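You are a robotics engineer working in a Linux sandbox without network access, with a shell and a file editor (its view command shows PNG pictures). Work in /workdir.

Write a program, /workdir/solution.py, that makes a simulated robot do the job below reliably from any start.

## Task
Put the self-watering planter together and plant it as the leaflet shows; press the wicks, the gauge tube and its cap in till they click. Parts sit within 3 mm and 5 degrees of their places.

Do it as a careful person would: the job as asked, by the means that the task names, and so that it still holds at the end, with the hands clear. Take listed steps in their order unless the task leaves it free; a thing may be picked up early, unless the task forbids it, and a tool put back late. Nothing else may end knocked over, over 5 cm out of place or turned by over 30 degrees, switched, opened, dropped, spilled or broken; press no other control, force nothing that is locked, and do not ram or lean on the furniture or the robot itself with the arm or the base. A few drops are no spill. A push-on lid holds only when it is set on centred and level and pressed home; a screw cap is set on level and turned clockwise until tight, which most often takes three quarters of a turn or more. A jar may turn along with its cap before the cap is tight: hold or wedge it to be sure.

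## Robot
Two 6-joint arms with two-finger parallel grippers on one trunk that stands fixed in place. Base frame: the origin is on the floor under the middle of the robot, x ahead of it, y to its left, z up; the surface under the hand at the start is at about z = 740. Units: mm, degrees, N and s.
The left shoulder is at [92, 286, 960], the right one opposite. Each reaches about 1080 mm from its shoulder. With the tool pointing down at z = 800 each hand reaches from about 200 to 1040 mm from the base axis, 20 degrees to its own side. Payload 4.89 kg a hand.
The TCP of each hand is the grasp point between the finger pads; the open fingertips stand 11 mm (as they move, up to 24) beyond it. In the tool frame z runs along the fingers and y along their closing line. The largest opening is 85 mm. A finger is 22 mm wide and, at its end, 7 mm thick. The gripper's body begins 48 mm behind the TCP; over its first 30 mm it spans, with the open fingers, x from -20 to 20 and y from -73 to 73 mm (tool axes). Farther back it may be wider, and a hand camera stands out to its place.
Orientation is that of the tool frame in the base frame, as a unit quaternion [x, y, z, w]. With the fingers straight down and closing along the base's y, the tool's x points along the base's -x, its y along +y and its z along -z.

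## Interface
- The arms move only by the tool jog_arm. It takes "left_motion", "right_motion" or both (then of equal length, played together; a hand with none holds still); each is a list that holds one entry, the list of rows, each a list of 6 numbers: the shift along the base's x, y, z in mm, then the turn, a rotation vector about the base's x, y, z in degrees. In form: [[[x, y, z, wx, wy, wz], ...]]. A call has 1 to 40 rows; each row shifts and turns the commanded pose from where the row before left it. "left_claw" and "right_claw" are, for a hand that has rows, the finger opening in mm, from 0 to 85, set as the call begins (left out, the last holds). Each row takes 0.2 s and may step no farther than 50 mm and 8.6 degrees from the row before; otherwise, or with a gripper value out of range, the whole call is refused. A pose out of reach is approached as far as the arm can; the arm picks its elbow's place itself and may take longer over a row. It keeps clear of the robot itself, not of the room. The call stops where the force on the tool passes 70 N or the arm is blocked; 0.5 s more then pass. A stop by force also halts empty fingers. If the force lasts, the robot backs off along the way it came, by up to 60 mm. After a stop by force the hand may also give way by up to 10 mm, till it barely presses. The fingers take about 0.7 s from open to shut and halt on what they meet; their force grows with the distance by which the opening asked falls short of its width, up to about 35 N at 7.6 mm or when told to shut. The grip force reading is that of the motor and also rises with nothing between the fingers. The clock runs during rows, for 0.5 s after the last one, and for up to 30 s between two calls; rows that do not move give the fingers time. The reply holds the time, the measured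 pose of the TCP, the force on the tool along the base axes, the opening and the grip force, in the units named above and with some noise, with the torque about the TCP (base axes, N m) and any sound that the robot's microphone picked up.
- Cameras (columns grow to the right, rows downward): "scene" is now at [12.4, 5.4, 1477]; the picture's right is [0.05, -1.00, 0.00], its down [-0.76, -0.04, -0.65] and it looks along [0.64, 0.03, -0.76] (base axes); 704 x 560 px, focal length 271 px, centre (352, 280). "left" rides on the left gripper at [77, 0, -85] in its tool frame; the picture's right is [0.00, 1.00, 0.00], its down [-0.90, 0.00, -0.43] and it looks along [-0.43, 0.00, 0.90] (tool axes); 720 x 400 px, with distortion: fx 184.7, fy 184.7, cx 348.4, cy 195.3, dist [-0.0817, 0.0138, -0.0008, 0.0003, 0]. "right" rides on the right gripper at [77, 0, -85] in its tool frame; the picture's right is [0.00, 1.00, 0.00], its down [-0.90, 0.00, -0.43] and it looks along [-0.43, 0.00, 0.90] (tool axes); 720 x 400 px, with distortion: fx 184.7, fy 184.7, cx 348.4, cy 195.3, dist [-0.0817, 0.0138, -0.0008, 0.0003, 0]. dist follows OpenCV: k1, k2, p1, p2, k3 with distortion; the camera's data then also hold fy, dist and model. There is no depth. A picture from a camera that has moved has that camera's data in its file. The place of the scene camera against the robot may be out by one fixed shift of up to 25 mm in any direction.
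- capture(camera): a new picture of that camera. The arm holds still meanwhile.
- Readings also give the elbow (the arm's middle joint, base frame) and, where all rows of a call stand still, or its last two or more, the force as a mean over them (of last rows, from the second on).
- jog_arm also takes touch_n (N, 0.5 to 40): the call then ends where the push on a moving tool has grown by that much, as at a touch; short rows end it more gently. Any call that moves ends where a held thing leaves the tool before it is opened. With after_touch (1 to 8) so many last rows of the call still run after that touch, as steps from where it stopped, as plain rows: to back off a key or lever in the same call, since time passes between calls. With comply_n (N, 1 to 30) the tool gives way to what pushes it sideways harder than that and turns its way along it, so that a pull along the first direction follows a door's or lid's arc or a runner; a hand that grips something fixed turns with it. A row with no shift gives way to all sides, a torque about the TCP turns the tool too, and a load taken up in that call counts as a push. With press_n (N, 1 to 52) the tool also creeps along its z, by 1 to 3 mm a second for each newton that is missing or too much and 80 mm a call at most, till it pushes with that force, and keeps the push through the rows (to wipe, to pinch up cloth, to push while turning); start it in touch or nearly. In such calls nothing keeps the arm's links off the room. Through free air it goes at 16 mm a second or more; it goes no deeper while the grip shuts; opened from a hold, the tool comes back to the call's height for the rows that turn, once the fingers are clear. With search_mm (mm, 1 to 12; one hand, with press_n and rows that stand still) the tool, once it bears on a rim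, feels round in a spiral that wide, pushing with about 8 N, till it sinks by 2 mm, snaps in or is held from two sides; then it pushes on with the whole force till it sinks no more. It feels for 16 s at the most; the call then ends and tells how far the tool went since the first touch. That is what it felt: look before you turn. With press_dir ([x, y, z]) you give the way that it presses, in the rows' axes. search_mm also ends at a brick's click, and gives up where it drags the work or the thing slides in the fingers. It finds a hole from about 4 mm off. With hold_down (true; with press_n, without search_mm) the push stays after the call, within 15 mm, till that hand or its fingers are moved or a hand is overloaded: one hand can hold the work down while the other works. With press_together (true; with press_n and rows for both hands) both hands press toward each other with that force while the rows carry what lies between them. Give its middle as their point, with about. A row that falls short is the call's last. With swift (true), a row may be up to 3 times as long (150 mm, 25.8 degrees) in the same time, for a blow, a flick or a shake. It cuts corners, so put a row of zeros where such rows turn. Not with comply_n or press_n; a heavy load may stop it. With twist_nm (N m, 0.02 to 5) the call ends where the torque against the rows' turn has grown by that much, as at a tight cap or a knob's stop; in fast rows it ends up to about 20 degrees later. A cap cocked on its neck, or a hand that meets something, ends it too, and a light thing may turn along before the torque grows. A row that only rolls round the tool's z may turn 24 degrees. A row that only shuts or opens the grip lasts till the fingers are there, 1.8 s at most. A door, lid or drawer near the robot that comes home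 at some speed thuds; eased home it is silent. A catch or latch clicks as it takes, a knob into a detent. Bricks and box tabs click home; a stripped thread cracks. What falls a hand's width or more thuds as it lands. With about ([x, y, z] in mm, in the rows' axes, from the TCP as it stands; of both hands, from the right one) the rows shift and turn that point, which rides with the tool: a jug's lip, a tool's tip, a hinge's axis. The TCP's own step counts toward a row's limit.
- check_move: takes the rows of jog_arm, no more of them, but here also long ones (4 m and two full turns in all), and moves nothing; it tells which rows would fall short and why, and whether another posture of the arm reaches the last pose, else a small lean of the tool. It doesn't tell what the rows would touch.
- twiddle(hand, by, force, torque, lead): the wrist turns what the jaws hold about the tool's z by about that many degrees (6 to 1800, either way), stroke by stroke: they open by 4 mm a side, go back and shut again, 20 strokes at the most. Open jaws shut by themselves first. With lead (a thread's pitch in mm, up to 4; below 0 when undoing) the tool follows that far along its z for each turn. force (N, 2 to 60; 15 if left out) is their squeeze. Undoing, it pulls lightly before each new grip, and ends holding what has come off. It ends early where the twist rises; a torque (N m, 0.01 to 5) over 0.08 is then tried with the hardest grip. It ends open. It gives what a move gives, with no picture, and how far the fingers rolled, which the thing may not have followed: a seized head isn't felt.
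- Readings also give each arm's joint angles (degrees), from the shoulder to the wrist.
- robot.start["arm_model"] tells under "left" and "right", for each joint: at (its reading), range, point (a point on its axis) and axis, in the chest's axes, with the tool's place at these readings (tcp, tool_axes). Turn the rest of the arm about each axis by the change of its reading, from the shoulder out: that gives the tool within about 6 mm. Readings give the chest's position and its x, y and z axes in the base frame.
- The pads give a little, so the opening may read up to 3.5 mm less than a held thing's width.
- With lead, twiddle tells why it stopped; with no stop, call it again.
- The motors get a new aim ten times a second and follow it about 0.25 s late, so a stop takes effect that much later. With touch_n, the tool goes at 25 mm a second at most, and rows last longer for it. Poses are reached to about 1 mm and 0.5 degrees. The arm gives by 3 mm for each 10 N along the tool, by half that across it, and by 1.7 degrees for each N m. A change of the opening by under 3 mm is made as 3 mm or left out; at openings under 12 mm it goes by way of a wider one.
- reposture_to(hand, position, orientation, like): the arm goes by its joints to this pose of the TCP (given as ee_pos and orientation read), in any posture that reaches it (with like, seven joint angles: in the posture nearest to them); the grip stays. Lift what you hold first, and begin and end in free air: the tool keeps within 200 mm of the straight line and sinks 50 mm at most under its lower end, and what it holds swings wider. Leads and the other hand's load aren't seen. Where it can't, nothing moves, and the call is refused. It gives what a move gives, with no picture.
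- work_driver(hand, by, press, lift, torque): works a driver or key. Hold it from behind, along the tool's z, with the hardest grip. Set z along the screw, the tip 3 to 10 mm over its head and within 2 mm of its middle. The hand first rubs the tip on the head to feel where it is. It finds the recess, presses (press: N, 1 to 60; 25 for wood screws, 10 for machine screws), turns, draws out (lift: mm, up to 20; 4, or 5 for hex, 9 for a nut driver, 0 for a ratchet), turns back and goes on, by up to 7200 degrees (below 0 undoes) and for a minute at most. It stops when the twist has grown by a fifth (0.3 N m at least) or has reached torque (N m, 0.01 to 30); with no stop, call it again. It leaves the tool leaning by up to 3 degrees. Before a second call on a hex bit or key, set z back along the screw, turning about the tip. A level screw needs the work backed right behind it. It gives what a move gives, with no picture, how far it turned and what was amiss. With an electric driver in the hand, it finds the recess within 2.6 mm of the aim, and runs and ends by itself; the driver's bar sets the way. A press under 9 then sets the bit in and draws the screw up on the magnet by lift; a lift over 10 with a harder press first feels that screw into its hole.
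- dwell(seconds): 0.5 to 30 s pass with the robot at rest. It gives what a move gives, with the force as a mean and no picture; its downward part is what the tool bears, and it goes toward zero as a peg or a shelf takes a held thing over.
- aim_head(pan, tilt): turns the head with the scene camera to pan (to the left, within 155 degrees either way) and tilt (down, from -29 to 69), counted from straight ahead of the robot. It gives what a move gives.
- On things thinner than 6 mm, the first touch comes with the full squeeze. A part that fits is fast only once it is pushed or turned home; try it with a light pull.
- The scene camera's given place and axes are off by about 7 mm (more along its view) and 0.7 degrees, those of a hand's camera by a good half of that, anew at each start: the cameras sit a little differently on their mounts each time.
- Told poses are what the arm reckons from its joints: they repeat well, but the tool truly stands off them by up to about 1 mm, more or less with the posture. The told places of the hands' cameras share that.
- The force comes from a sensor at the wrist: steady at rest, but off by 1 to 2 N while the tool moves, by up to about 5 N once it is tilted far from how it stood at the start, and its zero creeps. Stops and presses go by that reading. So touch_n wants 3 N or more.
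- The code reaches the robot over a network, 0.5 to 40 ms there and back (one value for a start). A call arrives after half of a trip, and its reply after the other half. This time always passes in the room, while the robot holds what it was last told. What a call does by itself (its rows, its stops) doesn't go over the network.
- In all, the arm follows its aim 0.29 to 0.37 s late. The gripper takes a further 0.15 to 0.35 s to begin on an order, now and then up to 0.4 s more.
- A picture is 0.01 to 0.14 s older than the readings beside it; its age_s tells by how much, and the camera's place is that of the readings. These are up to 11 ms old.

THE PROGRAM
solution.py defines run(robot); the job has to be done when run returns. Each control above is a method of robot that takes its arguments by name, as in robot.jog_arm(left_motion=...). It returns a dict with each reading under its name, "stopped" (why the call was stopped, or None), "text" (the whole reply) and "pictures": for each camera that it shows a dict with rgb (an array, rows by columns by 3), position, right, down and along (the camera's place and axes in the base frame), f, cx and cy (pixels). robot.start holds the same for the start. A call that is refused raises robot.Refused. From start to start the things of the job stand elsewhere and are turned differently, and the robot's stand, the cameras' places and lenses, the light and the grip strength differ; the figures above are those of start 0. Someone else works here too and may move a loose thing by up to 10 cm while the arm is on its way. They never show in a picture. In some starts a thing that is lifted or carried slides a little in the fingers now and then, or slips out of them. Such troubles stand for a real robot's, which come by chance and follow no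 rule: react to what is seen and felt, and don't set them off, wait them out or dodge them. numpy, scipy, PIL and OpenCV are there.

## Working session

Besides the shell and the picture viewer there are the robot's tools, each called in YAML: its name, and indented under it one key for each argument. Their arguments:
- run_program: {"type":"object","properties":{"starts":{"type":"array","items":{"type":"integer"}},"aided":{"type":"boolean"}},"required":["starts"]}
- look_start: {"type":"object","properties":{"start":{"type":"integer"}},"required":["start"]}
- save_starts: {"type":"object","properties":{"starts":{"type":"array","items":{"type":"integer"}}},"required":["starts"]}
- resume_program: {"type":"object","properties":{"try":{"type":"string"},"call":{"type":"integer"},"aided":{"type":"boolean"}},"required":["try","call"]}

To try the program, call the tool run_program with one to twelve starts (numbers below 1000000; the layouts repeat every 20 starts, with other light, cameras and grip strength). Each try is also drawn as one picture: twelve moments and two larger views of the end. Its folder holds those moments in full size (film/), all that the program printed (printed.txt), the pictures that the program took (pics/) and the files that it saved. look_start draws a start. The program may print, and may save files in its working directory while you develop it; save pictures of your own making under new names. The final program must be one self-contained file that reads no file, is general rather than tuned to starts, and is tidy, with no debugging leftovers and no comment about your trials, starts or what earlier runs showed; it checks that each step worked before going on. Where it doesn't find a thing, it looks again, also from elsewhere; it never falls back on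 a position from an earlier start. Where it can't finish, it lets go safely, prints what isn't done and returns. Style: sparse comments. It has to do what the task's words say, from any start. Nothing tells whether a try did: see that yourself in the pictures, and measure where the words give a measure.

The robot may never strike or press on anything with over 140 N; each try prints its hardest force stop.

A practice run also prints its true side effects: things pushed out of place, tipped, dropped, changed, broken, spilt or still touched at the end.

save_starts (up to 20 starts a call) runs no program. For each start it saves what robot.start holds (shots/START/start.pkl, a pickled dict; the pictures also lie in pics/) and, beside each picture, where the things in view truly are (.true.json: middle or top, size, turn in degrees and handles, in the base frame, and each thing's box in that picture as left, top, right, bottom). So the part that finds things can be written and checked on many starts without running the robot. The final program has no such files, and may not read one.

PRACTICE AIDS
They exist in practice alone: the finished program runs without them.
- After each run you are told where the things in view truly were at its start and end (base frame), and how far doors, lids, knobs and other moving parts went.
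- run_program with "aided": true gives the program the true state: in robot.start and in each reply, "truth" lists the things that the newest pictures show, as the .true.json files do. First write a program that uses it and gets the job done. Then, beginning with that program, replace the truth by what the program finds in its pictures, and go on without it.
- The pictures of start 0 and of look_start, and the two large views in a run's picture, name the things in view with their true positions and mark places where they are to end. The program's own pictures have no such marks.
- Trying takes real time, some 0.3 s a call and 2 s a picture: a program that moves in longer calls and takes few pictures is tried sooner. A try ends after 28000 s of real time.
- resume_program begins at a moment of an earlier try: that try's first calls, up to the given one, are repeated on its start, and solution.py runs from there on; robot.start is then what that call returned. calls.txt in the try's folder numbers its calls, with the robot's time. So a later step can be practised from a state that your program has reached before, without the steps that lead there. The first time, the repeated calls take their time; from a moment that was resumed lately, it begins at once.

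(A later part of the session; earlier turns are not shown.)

View /workdir/v/a.png

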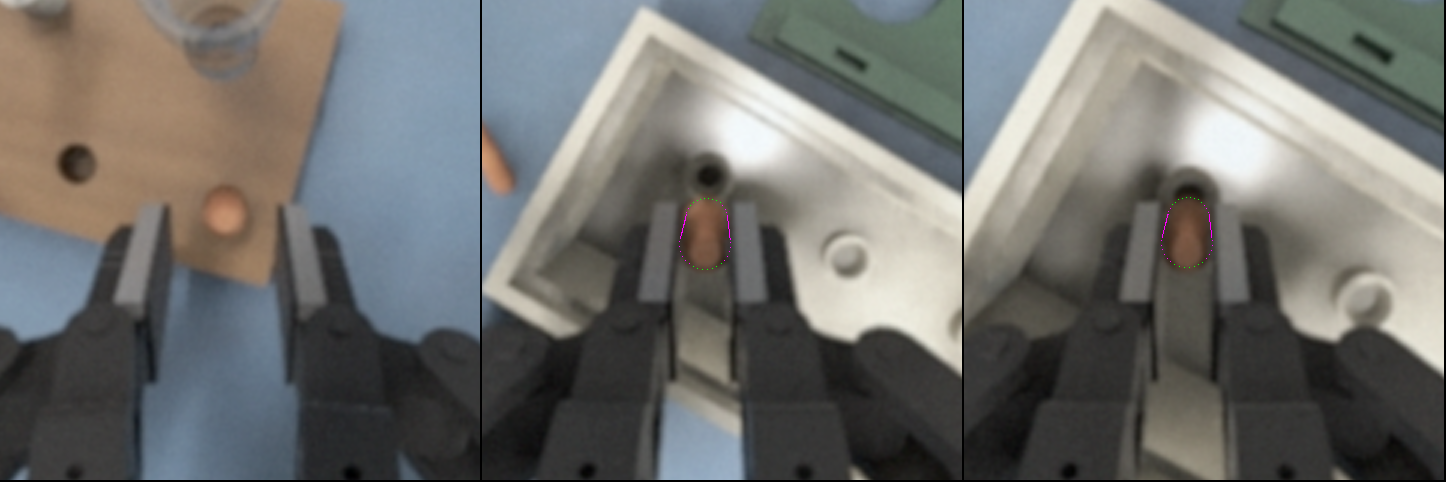

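```bash
cd /workdir; wc -l src/*.py tools/*; cat src/a_head.py src/b_view.py src/c_fit.py
```

```text
  100 src/a_head.py
  128 src/b_view.py
  140 src/c_fit.py
  221 src/d_kinds.py
  124 src/e_scene.py
  129 src/f_arm.py
  132 src/g_plan.py
  195 src/h_worker.py
   69 src/i_job.py
   50 tools/ba.py
   29 tools/base0.py
   11 tools/build.py
   43 tools/cam.py
   43 tools/dbg.py
   23 tools/geo.py
   15 tools/gripfit.py
   42 tools/gripfit2.py
   16 tools/gripfit3.py
   61 tools/joint.py
    3 tools/lg
  117 tools/lib.py
   18 tools/m1.py
   28 tools/plans.py
   12 tools/scenes.py
    9 tools/sub.py
 1758 total
"""Assembles and plants the self-watering planter in the order of its leaflet.

Each hand camera is calibrated on its own gripper's outline. Things are found by
matching their known shapes against several pictures, and measured again from close
by before each grasp. Units: mm, degrees, N.
"""
from functools import lru_cache

import cv2
import numpy as np
from scipy.optimize import linear_sum_assignment
from scipy.spatial.transform import Rotation as Rot

TABLE = 740.0
UP = np.array([0.0, 0.0, 1.0])
DOWN = Rot.from_quat([0, 1, 0, 0])
STILL = [0.0] * 6


class Trouble(Exception):
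    """A step did not work."""


def unit(v):
    v = np.asarray(v, float)
    return v / (np.linalg.norm(v, axis=-1, keepdims=True) + 1e-12)


def wrap(angle):
    return (angle + 180) % 360 - 180


def spin(rotvec):
    return Rot.from_rotvec(np.asarray(rotvec, float), degrees=True).as_matrix()


def swing(a, b):
    """The smallest turn, as a rotation vector, that takes direction a to b."""
    axis = np.cross(a, b)
    return unit(axis) * np.degrees(np.arctan2(np.linalg.norm(axis), np.dot(a, b)))


def heading(angle):
    return np.array([np.cos(np.radians(angle)), np.sin(np.radians(angle)), 0.0])


class Pose:
    def __init__(self, p=(0, 0, 0), R=np.eye(3)):
        self.p = np.array(p, float)
        self.R = np.array(R, float)

    def __call__(self, points):
        return np.asarray(points, float) @ self.R.T + self.p

    def __mul__(self, other):
        return Pose(self(other.p), self.R @ other.R)

    def inv(self):
        return Pose(-self.R.T @ self.p, self.R.T)

    def moved(self, shift):
        return Pose(self.p + shift, self.R)

    def raised(self, dz):
        return self.moved(UP * dz)

    def turned(self, rotvec):
        return Pose(self.p, spin(rotvec) @ self.R)

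    def at_height(self, z):
        return self.raised(z - self.p[2])

    @property
    def z(self):
        return self.R[:, 2]

    @property
    def yaw(self):
        return np.degrees(np.arctan2(self.R[1, 0], self.R[0, 0]))

    @property
    def tilt(self):
        return np.degrees(np.arccos(np.clip(self.R[2, 2], -1, 1)))


def flat(x, y, yaw=0.0, z=TABLE):
    return Pose([x, y, z], spin([0, 0, yaw]))


def tool_pose(p, yaw=0.0, lean=(0, 0, 0)):
    """Fingers down, the camera looking toward yaw; lean is a turn added to that."""
    return Pose(p, spin(lean) @ spin([0, 0, yaw]) @ DOWN.as_matrix())


def apart(a, b):
    return np.linalg.norm(a.p[:2] - b.p[:2])


def turn_between(a, b):
    return Rot.from_matrix(b.R @ a.R.T).as_rotvec(degrees=True)


# ---------------------------------------------------------------- the gripper

LENS = Pose([77, 0, -85], np.array([[0, 1, 0], [-0.9025, 0, -0.4306], [-0.4306, 0, 0.9025]]).T)


def tip_reach(gap):
    """How far the fingertips stand beyond the TCP."""
    return np.sqrt(57.15 ** 2 - (gap / 2 - 5.4) ** 2) - 32.9


def box(x, y, z):
    return np.array([[a, b, c] for a in x for b in y for c in z], float)


def gripper_parts(gap):
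    """Convex pieces of the gripper in the tool frame, the two pads first."""
    g, tip = gap / 2, tip_reach(gap)
    crank = (62.0 - 7 * (1 - gap / 85) ** 2, -63.5 - 23.7 * gap / 85)

    def link(a, b, half, width):
        n = unit([b[1] - a[1], a[0] - b[0]]) * half
        return np.array([[x, p[0] + s * n[0], p[1] + s * n[1]]
                         for x in (-width, width) for p in (a, b) for s in (-1, 1)])

    half = [box((-11, 11), (g, g + 7), (tip - 38, tip)),
            box((-7.5, 7.5), (g + 6, g + 13), (tip - 42, tip - 12)),
            box((-15, 15), (g + 1, g + 30), (tip - 56, tip - 41)),
            link((g + 7.3, tip - 46), (12.7, -77), 7.5, 19.5),
            link((g + 24, tip - 50), crank, 7, 14)]
    parts = [p * [1, s, 1] for p in half for s in (1, -1)]
    return parts + [box((-12, 12), (-15, 15), (-70, -48)), box((-20, 20), (-24, 24), (-80, -58))]


# ---------------------------------------------------------------- pictures

class View:
    """A hand camera's picture with the place it was taken from."""

    def __init__(self, picture, lens, gap, white=1.0):
        self.raw = picture["rgb"].astype(np.float32)
        self.white = white
        self.lens = lens
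        self.focal = np.array([picture["f"], picture.get("fy", picture["f"])])
        self.centre = np.array([picture["cx"], picture["cy"]]) - 0.5
        self.dist = np.array(picture["dist"], float)
        self.size = np.array(self.raw.shape[1::-1])
        self.gap = gap
        self.free = np.ones(self.raw.shape[:2], np.uint8)
        self.layers = {}

    def layer(self, mix):
        """A blend of the colour channels, each scaled so that the table reads 1."""
        if mix not in self.layers:
            self.layers[mix] = (self.raw / self.white @ np.array(mix)).astype(np.float32)
        return self.layers[mix]

    def plain(self, points):
        """Undistorted picture coordinates, in focal lengths."""
        q = (np.asarray(points, float) - self.lens.p) @ self.lens.R
        return q[..., :2] / np.maximum(q[..., 2:], 1.0)

    def project(self, points):
        n = np.clip(self.plain(points), -4, 4)
        x, y = n[..., 0], n[..., 1]
        k1, k2, p1, p2, k3 = self.dist
        r = x * x + y * y
        g = 1 + r * (k1 + r * (k2 + r * k3))
        d = np.stack([x * g + 2 * p1 * x * y + p2 * (r + 2 * x * x),
                      y * g + p1 * (r + 2 * y * y) + 2 * p2 * x * y], -1)
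        return d * self.focal + self.centre

    def rays(self, pixels):
        pixels = np.asarray(pixels, float)
        n = ((pixels - self.centre) / self.focal).reshape(-1, 1, 2)
        n = cv2.undistortPointsIter(n, np.eye(3), self.dist, None, None, (3, 30, 1e-6))
        n = n.reshape(pixels.shape)
        return np.concatenate([n, np.ones_like(n[..., :1])], -1) @ self.lens.R.T

    def on_level(self, pixels, z):
        rays = self.rays(pixels)
        return self.lens.p + rays * (z - self.lens.p[2]) / np.minimum(rays[..., 2:], -1e-3)

    def paint(self, mask, cloud, value=1):
        hull = cv2.convexHull(np.clip(self.project(cloud), -2000, 2000).round().astype(np.int32))
        cv2.fillConvexPoly(mask, hull, value)

    def hide_gripper(self, tool):
        mask = np.zeros_like(self.free)
        for part in gripper_parts(self.gap):
            self.paint(mask, tool(part))
        mask[325:] = 1
        self.free = 1 - cv2.dilate(mask, np.ones((5, 5), np.uint8))

    def sample(self, image, pixels, nearest=False):
        pixels = np.asarray(pixels, np.float32)
        count = pixels.size // 2
        rows = np.resize(pixels, (count // 1000 + 1, min(count + 1, 1000), 2))
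        out = cv2.remap(image, rows, None, cv2.INTER_NEAREST if nearest else cv2.INTER_LINEAR)
        return out.reshape((-1,) + image.shape[2:])[:count].reshape(pixels.shape[:-1] + image.shape[2:])

    def sees(self, pixels):
        return self.sample(self.free, pixels, True) > 0

    def edges(self, image, pixels, normals, reach, contrast):
        """Offsets along the normals to where the image falls most steeply, with weights."""
        steps = np.arange(-reach - 1.5, reach + 1.51, 0.5)
        profile = self.sample(image, pixels[:, None] + steps[:, None] * normals[:, None])
        profile = cv2.GaussianBlur(profile, (3, 5), 0, borderType=cv2.BORDER_REPLICATE)
        fall = profile[:, :-4] - profile[:, 4:]
        steps = steps[2:-2]
        best = np.argmax((fall * np.exp(-0.5 * (steps / (reach + 0.5)) ** 2))[:, 1:-1], 1) + 1
        a, b, c = (fall[np.arange(len(best)), best + k] for k in (-1, 0, 1))
        offset = steps[best] + 0.25 * np.clip((a - c) / np.minimum(a - 2 * b + c, -1e-6), -2, 2)
        weight = np.clip(b / contrast, 0, 1) ** 2 * (b >= np.maximum(a, c) - 0.02 * contrast)
        return offset, weight


def solve_step(jacobian, offset, weight, scale, stiffness=0.0, pull=0.0):
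    """A robust least-squares step; stiffness ties it to pull."""
    step = np.zeros(jacobian.shape[1])
    tie = np.diag(np.broadcast_to(stiffness, step.shape) + 1e-6)
    for widen in (4, 2, 1.4, 1, 1):
        w = weight / (1 + ((offset - jacobian @ step) / (scale * widen)) ** 2) ** 2
        step = np.linalg.solve((jacobian.T * w) @ jacobian + tie,
                               (jacobian.T * w) @ offset + tie @ np.broadcast_to(pull, step.shape))
    return step


# ---------------------------------------------------------------- matching outlines

def ring(radius, z=0.0, x=0.0, y=0.0, count=32):
    return np.array([heading(a) * radius + [x, y, z] for a in np.arange(count) * 360 / count])


def oblong(length, width, z=0.0, x=0.0, y=0.0):
    return np.array([[-1, -1, 0], [1, -1, 0], [1, 1, 0], [-1, 1, 0]]) * [length / 2, width / 2, 0] + [x, y, z]


def turned_solid(*profile, x=0.0, y=0.0):
    return np.vstack([ring(radius, z, x, y) for radius, z in profile])


def trace(starts, ends, spacing):
    """Points spread along straight pieces, and their directions."""
    counts = np.maximum(np.linalg.norm(ends - starts, axis=1) / spacing, 1).astype(int)
    piece = np.repeat(np.arange(len(counts)), counts)
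    share = np.concatenate([(np.arange(n) + 0.5) / n for n in counts])
    span = (ends - starts)[piece]
    return starts[piece] + span * share[:, None], unit(span)


class Lines:
    """Edges of a thing; seen along each, the mix is higher on the left."""

    def __init__(self, starts, ends, mix, contrast, spacing=4.0):
        self.points, self.along = trace(np.array(starts, float), np.array(ends, float), spacing)
        self.mix, self.contrast = mix, contrast

    def outline(self, view, pose):
        return self.points, self.along


class Face(Lines):
    """The border of a level face. Where its side wall shows, the wall's foot stands in,
    or nothing if there is no depth; hidden=True keeps only the other stretches."""

    def __init__(self, corners, mix, contrast, depth=0.0, only=None, spacing=4.0):
        super().__init__(corners, np.roll(corners, -1, 0), mix, contrast, spacing)
        self.depth, self.only = depth, only

    def outline(self, view, pose):
        eye = pose.inv()(view.lens.p)
        facing = np.sum(np.cross(self.along, UP) * (eye - self.points), 1) > 0
        points = self.points - np.outer(facing * self.depth, UP)
        keep = slice(None) if self.only is None else facing == self.only
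        return points[keep], self.along[keep]


class Solid:
    """The silhouette of a convex body, between two heights."""

    def __init__(self, cloud, mix, contrast, span=(-1e3, 1e3), spacing=2.0):
        self.cloud, self.mix, self.contrast, self.span, self.spacing = cloud, mix, contrast, span, spacing

    def outline(self, view, pose):
        flat_view = view.plain(pose(self.cloud)).astype(np.float32)
        hull = self.cloud[cv2.convexHull(flat_view, clockwise=True, returnPoints=False)[:, 0]]
        points, along = trace(hull, np.roll(hull, -1, 0), self.spacing)
        keep = (points[:, 2] >= self.span[0]) & (points[:, 2] <= self.span[1])
        return points[keep], along[keep]


def measure(parts, pose, view, reach):
    """Offsets of a thing's edges in a picture, their weights, and how a move changes them."""
    rows = [np.zeros((0, 8))]
    for part in parts:
        points, along = part.outline(view, pose)
        world = pose(points)
        pixels = view.project(world)
        keep = view.sees(pixels) & (np.linalg.norm(view.plain(world), axis=1) < 2.0)
        if keep.any():
            world, pixels = world[keep], pixels[keep]
            slope = np.stack([view.project(world + 0.1 * axis) - pixels for axis in np.eye(3)], 2) * 10
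            tangent = unit(np.einsum("nij,nj->ni", slope, along[keep] @ pose.R.T))
            normal = np.c_[-tangent[:, 1], tangent[:, 0]]
            offset, weight = view.edges(view.layer(part.mix), pixels, normal, reach, part.contrast)
            gain = np.einsum("nij,ni->nj", slope, normal)
            rows.append(np.c_[offset, weight, gain, np.radians(np.cross(world - pose.p, gain))])
    return np.vstack(rows)


LEVEL = (1e-3, 1e-3, 1e6, 1e8, 1e8, 1e-2)
ROUND = (1e-3, 1e-3, 1e6, 1e8, 1e8, 1e8)


def fit(parts, start, views, stiffness=LEVEL, reaches=(6, 4, 2.5, 2)):
    """The pose whose outline best matches the views, and the share of it that is borne out.
    stiffness ties the shifts and turns, in the thing's own axes, to the start."""
    pose = start
    for reach in reaches:
        rows = np.vstack([measure(parts, pose, view, reach) for view in views])
        if len(rows) < 8:
            return start, 0.0
        jacobian = np.c_[rows[:, 2:5] @ pose.R, rows[:, 5:] @ pose.R]
        back = np.r_[(start.p - pose.p) @ pose.R, turn_between(pose, start) @ pose.R]
        step = solve_step(jacobian, rows[:, 0], rows[:, 1], 0.35 * reach, stiffness, back)
        pose = pose * Pose(step[:3], spin(step[3:]))
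    return pose, float(np.mean(rows[:, 1] * (abs(rows[:, 0] - jacobian @ step) < 1.2)))


LIGHT, DARK = (0.33, 0.34, 0.33), (-0.33, -0.34, -0.33)
WARM, GREEN = (1.0, 0.0, -1.0), (0.0, 0.3, -1.0)

# Silhouette of one half of the open gripper, as straight pieces in the tool frame.
HALF = np.array([
    [13.23, -69.21, -68.73, 13.04, -72.48, -44.41], [-10.67, -61.16, -42.51, -10.77, -58.71, -61.83],
    [18.27, -29.17, -67.39, 18.19, -38.4, -56.56], [17.71, -30.75, -47.6, 18.13, -21.52, -58.41],
    [-9.86, -42.28, 6.13, -9.52, -42.08, -23.34], [6.73, -42.25, 10.02, -6.32, -42.2, 9.87],
    [8.04, -55.27, -22.54, 7.99, -55.24, -1.89], [11.28, -14.08, -48.98, 11.27, -8.85, -48.98],
    [7.91, -65.32, -33.52, 7.94, -60.95, -31.89], [13.54, -70.59, -36.95, 12.69, -68.44, -34.89],
    [9.62, -21.03, -53.35, 9.07, -18.18, -51.19], [10.02, -46.58, 8.81, 10.32, -42.95, 8.69],
    [14.62, -53.83, -34.81, 14.29, -52.96, -31.87]]).reshape(-1, 2, 3)
SILHOUETTE = np.vstack([HALF, HALF[:, ::-1] * [1, -1, 1]])


def find_mount(pictures):
    """Where a hand camera sits on its tool, from pictures of the open gripper."""
    blend = np.percentile([p["rgb"] for p in pictures], 70, axis=0)
    view = View(dict(pictures[0], rgb=blend), Pose(), 85)
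    view.free[394:] = 0
    outline = [Lines(SILHOUETTE[:, 0], SILHOUETTE[:, 1], LIGHT, 20, 1.0)]
    outline[0].points = LENS.inv()(outline[0].points)
    outline[0].along = outline[0].along @ LENS.R
    tries = []
    for first in (12, 20, 30):
        rough, _ = fit(outline, Pose(), [view], (0.5, 0.5, 0.2, 500, 500, 500), (first, first, 12, 8, 5))
        tries.append(fit(outline, rough, [view], (0.002, 0.002, 0.002, 0.3, 0.3, 0.3), (4, 3, 2, 2)))
    error, quality = max(tries, key=lambda t: t[1])
    return LENS * error.inv(), quality


def table_colour(pictures):
    pixels = np.vstack([p["rgb"][:220:4, ::4].reshape(-1, 3) for p in pictures]).astype(np.float32)
    blueness = np.log((pixels[:, 2] + 1) / (pixels[:, 0] + 1))
    lit = pixels[:, 2] > 0.7 * np.median(pixels[:, 2])
    return np.median(pixels[lit & (blueness > np.percentile(blueness[lit], 70) - 0.15)], 0)
```

```bash
cd /workdir; cat src/d_kinds.py src/e_scene.py
```

```text
# ---------------------------------------------------------------- the parts

(OTHER, BLUE, CREAM, GREY, MOSS, WOOD, CLAY, RED, YELLOW, BLACK, LEAF, PINK, PURPLE) = range(13)
PLANTS = ("green", "pink", "purple", "white")
STATIONS = (-138.0, -64.0, 10.0, 84.0)
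GAUGE, ROW, RAIL = 150.0, 12.0, -40.0
WICK_HOLES = [(-50.0, y) for y in (-75.0, -25.0, 25.0, 75.0)]
LABEL_SLOTS = [(x, y) for x in (-40.0, 40.0) for y in (-22.0, 22.0)]


def colours(view):
    """Each pixel's colour class."""
    if "colours" not in view.layers:
        c = np.log(cv2.GaussianBlur(view.raw, (0, 0), 0.7) / view.white + 0.02)
        warm, green = c[..., 0] - c[..., 2], c[..., 1] - (c[..., 0] + c[..., 2]) / 2
        light = np.exp(c.mean(2))
        rules = [(RED, (warm > 0.92) & (green < -0.2) & (light > 0.4)),
                 (YELLOW, (warm > 0.85) & (green > 0.15)),
                 (LEAF, green > 0.3),
                 (PINK, (green < -0.22) & (warm > 0.55)),
                 (PURPLE, green < -0.22),
                 (CLAY, (warm > 0.95) & (light > 0.35)),
                 (WOOD, (warm > 0.6) & (light > 0.35)),
                 (MOSS, (green > 0.1) & (light > 0.25)),
                 (BLUE, (warm < 0.14) & (light > 0.33)),
                 (BLACK, light < 0.5),
                 (CREAM, (warm > 0.26) & (light > 0.85)),
                 (GREY, light > 0)]
        view.layers["colours"] = np.select([r for _, r in rules], [n for n, _ in rules]).astype(np.uint8)
    return view.layers["colours"]


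def patch(length, width, z, x=0.0, y=0.0):
    xs, ys = (np.linspace(-s / 2, s / 2, int(s / 3) + 1) for s in (length, width))
    return box(xs + x, ys + y, [z])


def border(length, width, z, x=0.0, y=0.0):
    corners = oblong(length, width, z, x, y)
    return trace(corners, np.roll(corners, -1, 0), 3)[0]


def slab(length, width, low, high, x=0.0, y=0.0):
    return np.vstack([oblong(length, width, z, x, y) for z in (low, high)])


def rod(radius, low, high, x=0.0, y=0.0):
    """A body for clearance: half sizes, middle, rounding of the upright edges."""
    return np.array([radius, radius, (high - low) / 2]), np.array([x, y, (high + low) / 2]), radius


def brick(length, width, low, high, x=0.0, y=0.0):
    return np.array([length, width, high - low]) / 2, np.array([x, y, (high + low) / 2]), 0.0


class Kind:
    """edges are matched in pictures; marks (colours, points, weight) find it in a plan."""

    def __init__(self, name, edges, bodies, marks=(), yaws=(0,), stiffness=LEVEL, least=0.5):
        self.name, self.edges, self.bodies, self.marks = name, edges, bodies, marks
        self.yaws, self.stiffness, self.least = yaws, stiffness, least
        self.slope = None
        corners = np.vstack([middle + half * s for half, middle, _ in bodies for s in (-1, 1)])
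        self.cloud = np.vstack([
            turned_solid((r, m[2] - h[2]), (r, m[2] + h[2]), x=m[0], y=m[1])[::2] if r
            else m + box(*np.outer(h, (-1, 1))) for h, m, r in bodies])
        self.radius = np.linalg.norm(self.cloud[:, :2], axis=1).max()
        self.height = corners[:, 2].max()


def board(name, length, width, height, x, extra=()):
    woody = (WOOD, CLAY)
    return Kind(name, [Face(oblong(length, width, height, x), WARM, 0.3, only=False), *extra],
                [brick(length, width, 0, height, x)],
                [(woody, patch(length - 8, width - 8, height, x), 1.0),
                 (woody, border(length + 16, width + 16, height, x), -1.0),
                 ((BLUE,), border(length + 30, width + 30, 0, x), 0.4)], range(0, 360, 6), least=0.65)


HOLES = [(26.7, x) for x in STATIONS] + [(12.3, GAUGE)]
RIM = [Face(oblong(382, 116, 75), LIGHT, 0.3)]
SOCKETS = [Face(ring(r, 19, x, ROW, 20), LIGHT, 0.3, only=True)
           for r, x in [(11.6, x) for x in STATIONS] + [(17, GAUGE)]]
TROUGH = Kind(
    "trough", RIM + [Face(oblong(368.7, 102.7, 74)[::-1], LIGHT, 0.3, only=True)] + SOCKETS,
    [brick(382, 13, 0, 66, 0, s * 51.5) for s in (-1, 1)] + [brick(13, 116, 0, 66, s * 184.5) for s in (-1, 1)]
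    + [brick(382, 7, 0, 75, 0, s * 54.5) for s in (-1, 1)] + [brick(7, 116, 0, 75, s * 187.5) for s in (-1, 1)]
    + [brick(382, 116, 0, 19)],
    [((CREAM,), border(374, 108, 75), 1.0), ((CREAM,), border(404, 138, 75), -0.7),
     ((BLUE,), border(420, 154, 0), 0.4)], range(0, 180, 4), least=0.7)

PLATE = np.array([p for p in patch(356, 90, 8) if all(np.hypot(p[0] - x, p[1] - ROW) > r + 3 for r, x in HOLES)])
DECK_HOLES = [Face(ring(r, 8, x, ROW)[::-1], GREEN, 0.2, only=False) for r, x in HOLES]
DECK_SLOTS = [Face(oblong(15, 5, 25, x, RAIL)[::-1], LIGHT, 0.15, spacing=1.6) for x in STATIONS]
DECK = Kind(
    "deck", [Face(oblong(366.3, 100.4, 8), GREEN, 0.2, only=False)] + DECK_HOLES + DECK_SLOTS,
    [brick(366, 100, 0, 8), brick(346, 14, 0, 25, 0, RAIL)],
    [((MOSS,), PLATE, 1.2), ((MOSS,), np.vstack([ring(r * 0.6, 8, x, ROW) for r, x in HOLES]), -0.7),
     ((MOSS,), border(380, 114, 8), -0.5)], range(0, 360, 3), least=0.55)

RACK = board("parts rack", 96, 190, 19.3, -25)
RACK.marks += [((YELLOW,), ring(7, 33, 0, 60), 0.6)]
LABEL_RACK = board("label rack", 152, 84, 20.5, 0)
LABEL_RACK.marks += [((LEAF, PINK, PURPLE), np.vstack([patch(40, 0, 38, x, y) for x, y in LABEL_SLOTS]), 0.8)]
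LABEL_RACK.yaws = range(0, 180, 6)

SHEET = np.array([[0, -210, 5], [150, -210, 265], [150, 210, 265], [0, 210, 5]], float)
LEAFLET = Kind(
    "leaflet", [Lines(SHEET, np.roll(SHEET, -1, 0), (1.0, 0.0, -0.5), 0.3, 8.0)],
    [brick(200, 422, 0, 267, 98)],
    [(shades, patch(0, width, 5 + x * 260 / 150, x + dx, y), weight / 3)
     for x in (4, 50, 100) for shades, width, dx, y, weight in (
         ((CREAM,), 400, 0, 0, 1.5), ((CREAM,), 15, 0, 228, -0.5), ((CREAM,), 15, 0, -228, -0.5))]
    + [((CREAM,), patch(0, 400, 0, -12), -0.7)], range(-30, 31, 5), least=0.75)
LEAFLET.slope = np.array([-0.866, 0.0, 0.5])

BASKET = Kind(
    "basket", [Solid(turned_solid((21.3, 0), (29.3, 33), (29.3, 44)), (0.4, 0.0, -1.0), 0.12, (32, 45))],
    [rod(25, 0, 33), rod(29.5, 33, 44)],
    [((BLACK,), ring(26, 44), 0.6), ((BLACK,), ring(17, 10), 0.5), ((BLACK,), ring(36, 44), -0.4),
     ((LEAF, PINK, PURPLE, MOSS), ring(9, 80), -0.8), ((BLUE,), ring(42, 0), 0.3)], stiffness=ROUND, least=0.68)

BALL = Solid(turned_solid((18, 0), (21.7, 40), (21.7, 52)), (0.0, -0.3, -0.7), 0.2, (1, 52.1))
SEEDLING = Kind(
    "seedling", [BALL], [rod(22, 0, 52), rod(23, 52, 84), rod(14, 84, 100)],
    [((BLUE,), ring(11, 12), -0.4), ((BLUE,), ring(11, 80), -0.5), ((BLACK,), ring(14, 35), 0.5),
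     ((LEAF, PINK, PURPLE, MOSS), ring(11, 72), 0.7), ((BLUE,), ring(36, 0), 0.3), ((BLUE,), ring(36, 60), 0.3)],
    stiffness=ROUND, least=0.85)

WICK_SHAPE = turned_solid((5, 0), (6, 1.5), (6, 31), (3.4, 38))
LYING = Pose([-19, 0, 6], spin([0, 90, 0]))
WICK = Kind("wick", [Solid(WICK_SHAPE, (1.0, -0.3, -0.7), 0.3, spacing=1.0)], [rod(6, 0, 38)], stiffness=ROUND)
LYING_WICK = Kind(
    "wick", [Solid(LYING(WICK_SHAPE), WARM, 0.4, spacing=1.0)], [brick(38, 12, 0, 12)],
    [((CLAY, WOOD), patch(28, 4, 6), 1.0), ((CLAY, WOOD), border(54, 28, 6), -1.0),
     ((BLUE,), border(56, 30, 0), 0.3)], range(0, 180, 15), least=0.55)

TUBE = Kind("gauge tube", [], [rod(11.5, 0, 114)], stiffness=ROUND)
REDNESS = (1.0, -1.0, 0.0)
FLOAT = Kind("float", [Solid(turned_solid((5.7, 89), (5.7, 105), (3.5, 108)), REDNESS, 0.3, spacing=1.0),
                       Solid(turned_solid((2.3, 35), (2.3, 89)), REDNESS, 0.3, (42, 80))],
             [rod(7.7, 0, 108)], stiffness=ROUND)
CAP = Kind("cap", [Solid(turned_solid((15.3, 0), (15.3, 14)), (0.0, 0.8, -1.0), 0.4)], [rod(15.3, 0, 14)],
           [((YELLOW,), ring(9, 14), 1.0)], stiffness=ROUND)
LABELS = {colour: Kind("label", [Solid(slab(56, 4, 16, 44), mix, 0.2, (16.5, 45))], [brick(56, 5, 16, 44), brick(14, 4, 0, 16)])
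          for colour, mix in zip(PLANTS, ((-0.7, 1.0, -0.3), (0.5, -1.0, 0.5), (0.3, -1.0, 0.7), (0.0, 0.3, 0.7)))}


class Thing:
    def __init__(self, kind, pose, colour="", on=None):
        self.kind, self.pose, self.colour, self.on = kind, pose, colour, on

    def __str__(self):
        return f"{self.colour} {self.kind.name}".strip()

    def distance(self, points):
        """How far each point is from the thing; below 0 inside it."""
        local = self.pose.inv()(points)
        best = np.inf
        for half, middle, rounding in self.kind.bodies:
            q = abs(local - middle) - half
            flat_q = q[..., :2] + rounding
            side = np.linalg.norm(np.maximum(flat_q, 0), axis=-1) + np.minimum(flat_q.max(-1), 0) - rounding
            outside = np.hypot(np.maximum(side, 0), np.maximum(q[..., 2], 0))
            best = np.minimum(best, outside + np.minimum(np.maximum(side, q[..., 2]), 0))
        return best if self.kind.slope is None else np.maximum(best, local @ self.kind.slope - 5)


def showing(views, points, shades):
    """The share of the points' sightings that have one of the colours."""
    hits = total = 0.0
    for view in views:
        pixels, ray = view.project(points), points - view.lens.p
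        weight = view.sees(pixels) * (ray @ view.lens.z > 20) / np.sum(ray * ray, 1) ** 2
        hits += weight @ np.isin(view.sample(colours(view), pixels, True), shades)
        total += weight.sum()
    return hits / total if total else 0.0


class Plan:
    """Colour votes of several views, on level grids over a part of the table."""

    CELL = 3.0

    def __init__(self, views, low=(200, -640), high=(1240, 700)):
        self.views = views
        self.xs, self.ys = (np.arange(a, b, self.CELL) for a, b in zip(low, high))
        self.levels = {}

    def share(self, shades, z):
        if z not in self.levels:
            grid = np.stack(np.meshgrid(self.xs, self.ys, [TABLE + z], indexing="ij"), -1)[:, :, 0]
            votes = np.zeros((13,) + grid.shape[:2], np.float32)
            votes[OTHER] = 1e-3
            rows, columns = np.indices(grid.shape[:2])
            for view in self.views:
                pixels, ray = view.project(grid), grid - view.lens.p
                weight = np.maximum(-unit(ray)[..., 2], 0) ** 4 * view.sees(pixels)
                weight *= (ray @ view.lens.z > 20) * (abs(view.plain(grid)).max(-1) < 2.5)
                votes[view.sample(colours(view), pixels, True), rows, columns] += weight
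            self.levels[z] = (votes / votes.sum(0)).astype(np.float16)
        return self.levels[z][list(shades)].sum(0, dtype=np.float32)

    def search(self, kind, low, high):
        """Likely poses of a kind of thing between two corners, the best first."""
        half = int(max(np.linalg.norm(points[:, :2], axis=1).max() for _, points, _ in kind.marks) / self.CELL) + 2
        maps = [self.share(shades, points[0, 2]) for shades, points, _ in kind.marks]
        scores = np.zeros((len(kind.yaws),) + maps[0].shape, np.float32)
        for score, yaw in zip(scores, kind.yaws):
            for share, (_, points, weight) in zip(maps, kind.marks):
                cells = (flat(0, 0, yaw)(points)[:, :2] / self.CELL).round().astype(int) + half
                kernel = np.zeros((2 * half + 1,) * 2, np.float32)
                np.add.at(kernel, tuple(cells.T), weight / len(cells))
                score += cv2.filter2D(share, -1, kernel, borderType=cv2.BORDER_CONSTANT)
        best = scores.max(0) * np.outer(*((a > l) & (a < h) for a, l, h in zip((self.xs, self.ys), low, high)))
        while best.max() > kind.least:
            i, j = np.unravel_index(best.argmax(), best.shape)
            cv2.circle(best, (int(j), int(i)), int(max(kind.radius, 16) / self.CELL), 0, -1)
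            yield flat(self.xs[i], self.ys[j], kind.yaws[scores[:, i, j].argmax()])


# ---------------------------------------------------------------- what stands where

LEAVES = {"green": ((LEAF,), 85), "pink": ((PINK,), 95), "purple": ((PURPLE,), 80), "white": ((GREY, CREAM), 95)}
PAINT = {"green": (LEAF, MOSS), "pink": (PINK,), "purple": (PURPLE,), "white": (GREY, CREAM)}
WANTED = ((LEAFLET, 1), (TROUGH, 1), (DECK, 1), (RACK, 1), (LABEL_RACK, 1), (SEEDLING, 4), (BASKET, 4))


def near(views, pose, count):
    return sorted(views, key=lambda v: np.linalg.norm(v.lens.p - pose.p))[:count]


def half_turn(pose):
    return pose * flat(0, 0, 180, 0)


def mismatch(parts, pose, views):
    rows = np.vstack([measure(parts, pose, view, 3) for view in views])
    return np.mean(1 - rows[:, 1] * np.exp(-(rows[:, 0] / 0.8) ** 2)) if len(rows) else 1.0


def refine(kind, guess, views):
    """Fits a thing to the pictures, either way round where a plan can't tell."""
    views = near(views, guess, 12 if kind.radius > 80 else 4)
    guesses = [guess, half_turn(guess)] if kind in (TROUGH, LYING_WICK) else [guess]
    fits = [fit(kind.edges, g, views, kind.stiffness) for g in guesses]
    pose, quality = min(fits, key=lambda f: mismatch(SOCKETS if kind is TROUGH else kind.edges, f[0], views))
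    if kind is LABEL_RACK and pose.R[1, 0] > 0:
        pose = half_turn(pose)
    return pose, quality


def foliage(views, pose, colour):
    shades, z = LEAVES[colour]
    return showing(views, pose(np.vstack([ring(r, z, count=12) for r in (4, 9)])), shades)


class Scene:
    def __init__(self):
        self.things = []
        self.low, self.high = np.array([200.0, -560.0]), np.array([1100.0, 660.0])

    def all(self, *kinds):
        return [t for t in self.things if t.kind in kinds]

    def one(self, kind):
        return self.all(kind)[0]

    def add(self, kind, pose, colour="", on=None):
        self.things.append(Thing(kind, pose, colour, on))

    def shift(self, thing, pose):
        """Gives a thing a new pose; what rests on it goes along."""
        for other in self.things:
            if other.on is thing:
                self.shift(other, pose * thing.pose.inv() * other.pose)
        thing.pose = pose

    def find_table(self, views):
        plan = Plan(views)
        blue = plan.share((BLUE,), 0) > 0.5
        for i, axis in enumerate((plan.xs, plan.ys)):
            across = blue.sum(1 - i) * Plan.CELL
            runs = np.split(np.arange(len(axis)), np.flatnonzero(across < 30))
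            wide = [axis[k] for k in max(runs, key=len) if across[k] > 250]
            if len(wide) > 100:
                self.low[i], self.high[i] = wide[0], wide[-1]

    def sightings(self, kind, plan, skip=()):
        """Poses of things of a kind that stand free on the table and are not known yet."""
        for guess in plan.search(kind, self.low, self.high):
            if all(t.distance(guess.p + UP * 5) > 5 for t in self.things if t not in skip):
                pose, quality = refine(kind, guess, plan.views)
                if quality > 0.28 and apart(pose, guess) < 15:
                    yield pose

    def read(self, views):
        """Finds every part anew; returns the names of those that are missing."""
        self.things = []
        self.find_table(views)
        plan = Plan(views, self.low - 120, self.high + 120)
        for kind, count in WANTED:
            for _, pose in zip(range(count), self.sightings(kind, plan)):
                self.add(kind, pose)
        missing = [kind.name for kind, count in WANTED if len(self.all(kind)) < count]
        if missing:
            return missing
        self.read_racks(views)
        for _, pose in zip(range(4 - len(self.all(WICK))), self.sightings(LYING_WICK, plan)):
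            self.add(LYING_WICK, pose)
        seedlings = self.all(SEEDLING)
        scores = [[foliage(views, s.pose, c) for c in PLANTS] for s in seedlings]
        for seedling, index in zip(seedlings, linear_sum_assignment(scores, maximize=True)[1]):
            seedling.colour = PLANTS[index]
        return ["wick"] * (4 - len(self.all(WICK, LYING_WICK)))

    def read_racks(self, views):
        rack, stand = self.one(RACK), self.one(LABEL_RACK)
        for kind, place in ((TUBE, (0, -60, 5)), (FLOAT, (0, 0, 5)), (CAP, (0, 60, 19.3))):
            self.add(kind, rack.pose * Pose(place), on=rack)
        for x, y in WICK_HOLES:
            clay = showing(views, rack.pose(ring(2, 37, x, y, 8)), (CLAY,))
            if clay - showing(views, rack.pose(ring(3, 19, x, y, 8)), (BLACK,)) > 0.15:
                self.add(WICK, rack.pose * Pose([x, y, 5]), on=rack)
        places = [stand.pose * Pose([x, y, 7]) for x, y in LABEL_SLOTS]
        scores = [[showing(views, p(patch(44, 0, 39)), PAINT[c]) for c in PLANTS] for p in places]
        for place, index in zip(places, linear_sum_assignment(scores, maximize=True)[1]):
            self.add(LABELS[PLANTS[index]], place, PLANTS[index], stand)

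    def clearance(self, balls, skip=(), enough=40.0):
        """The least distance from balls (x, y, z, radius) to the things and the walls."""
        points, radii = balls[:, :3], balls[:, 3]
        best = min(enough, (self.high[0] + 35 - points[:, 0] - radii).min(),
                   (points[:, 1] - radii - self.low[1] + 35).min(), (points[:, 2] - radii - TABLE).min() * 20)
        for thing in self.things:
            if thing not in skip:
                offset = points - thing.pose.p
                size = np.hypot(thing.kind.radius, thing.kind.height)
                close = (offset[:, 2] - radii < best + (thing.kind.height if thing.pose.R[2, 2] > 0.999 else size))
                close &= np.hypot(offset[:, 0], offset[:, 1]) - radii < size + best
                if close.any():
                    best = min(best, (thing.distance(points[close]) - radii[close]).min())
        return best
```

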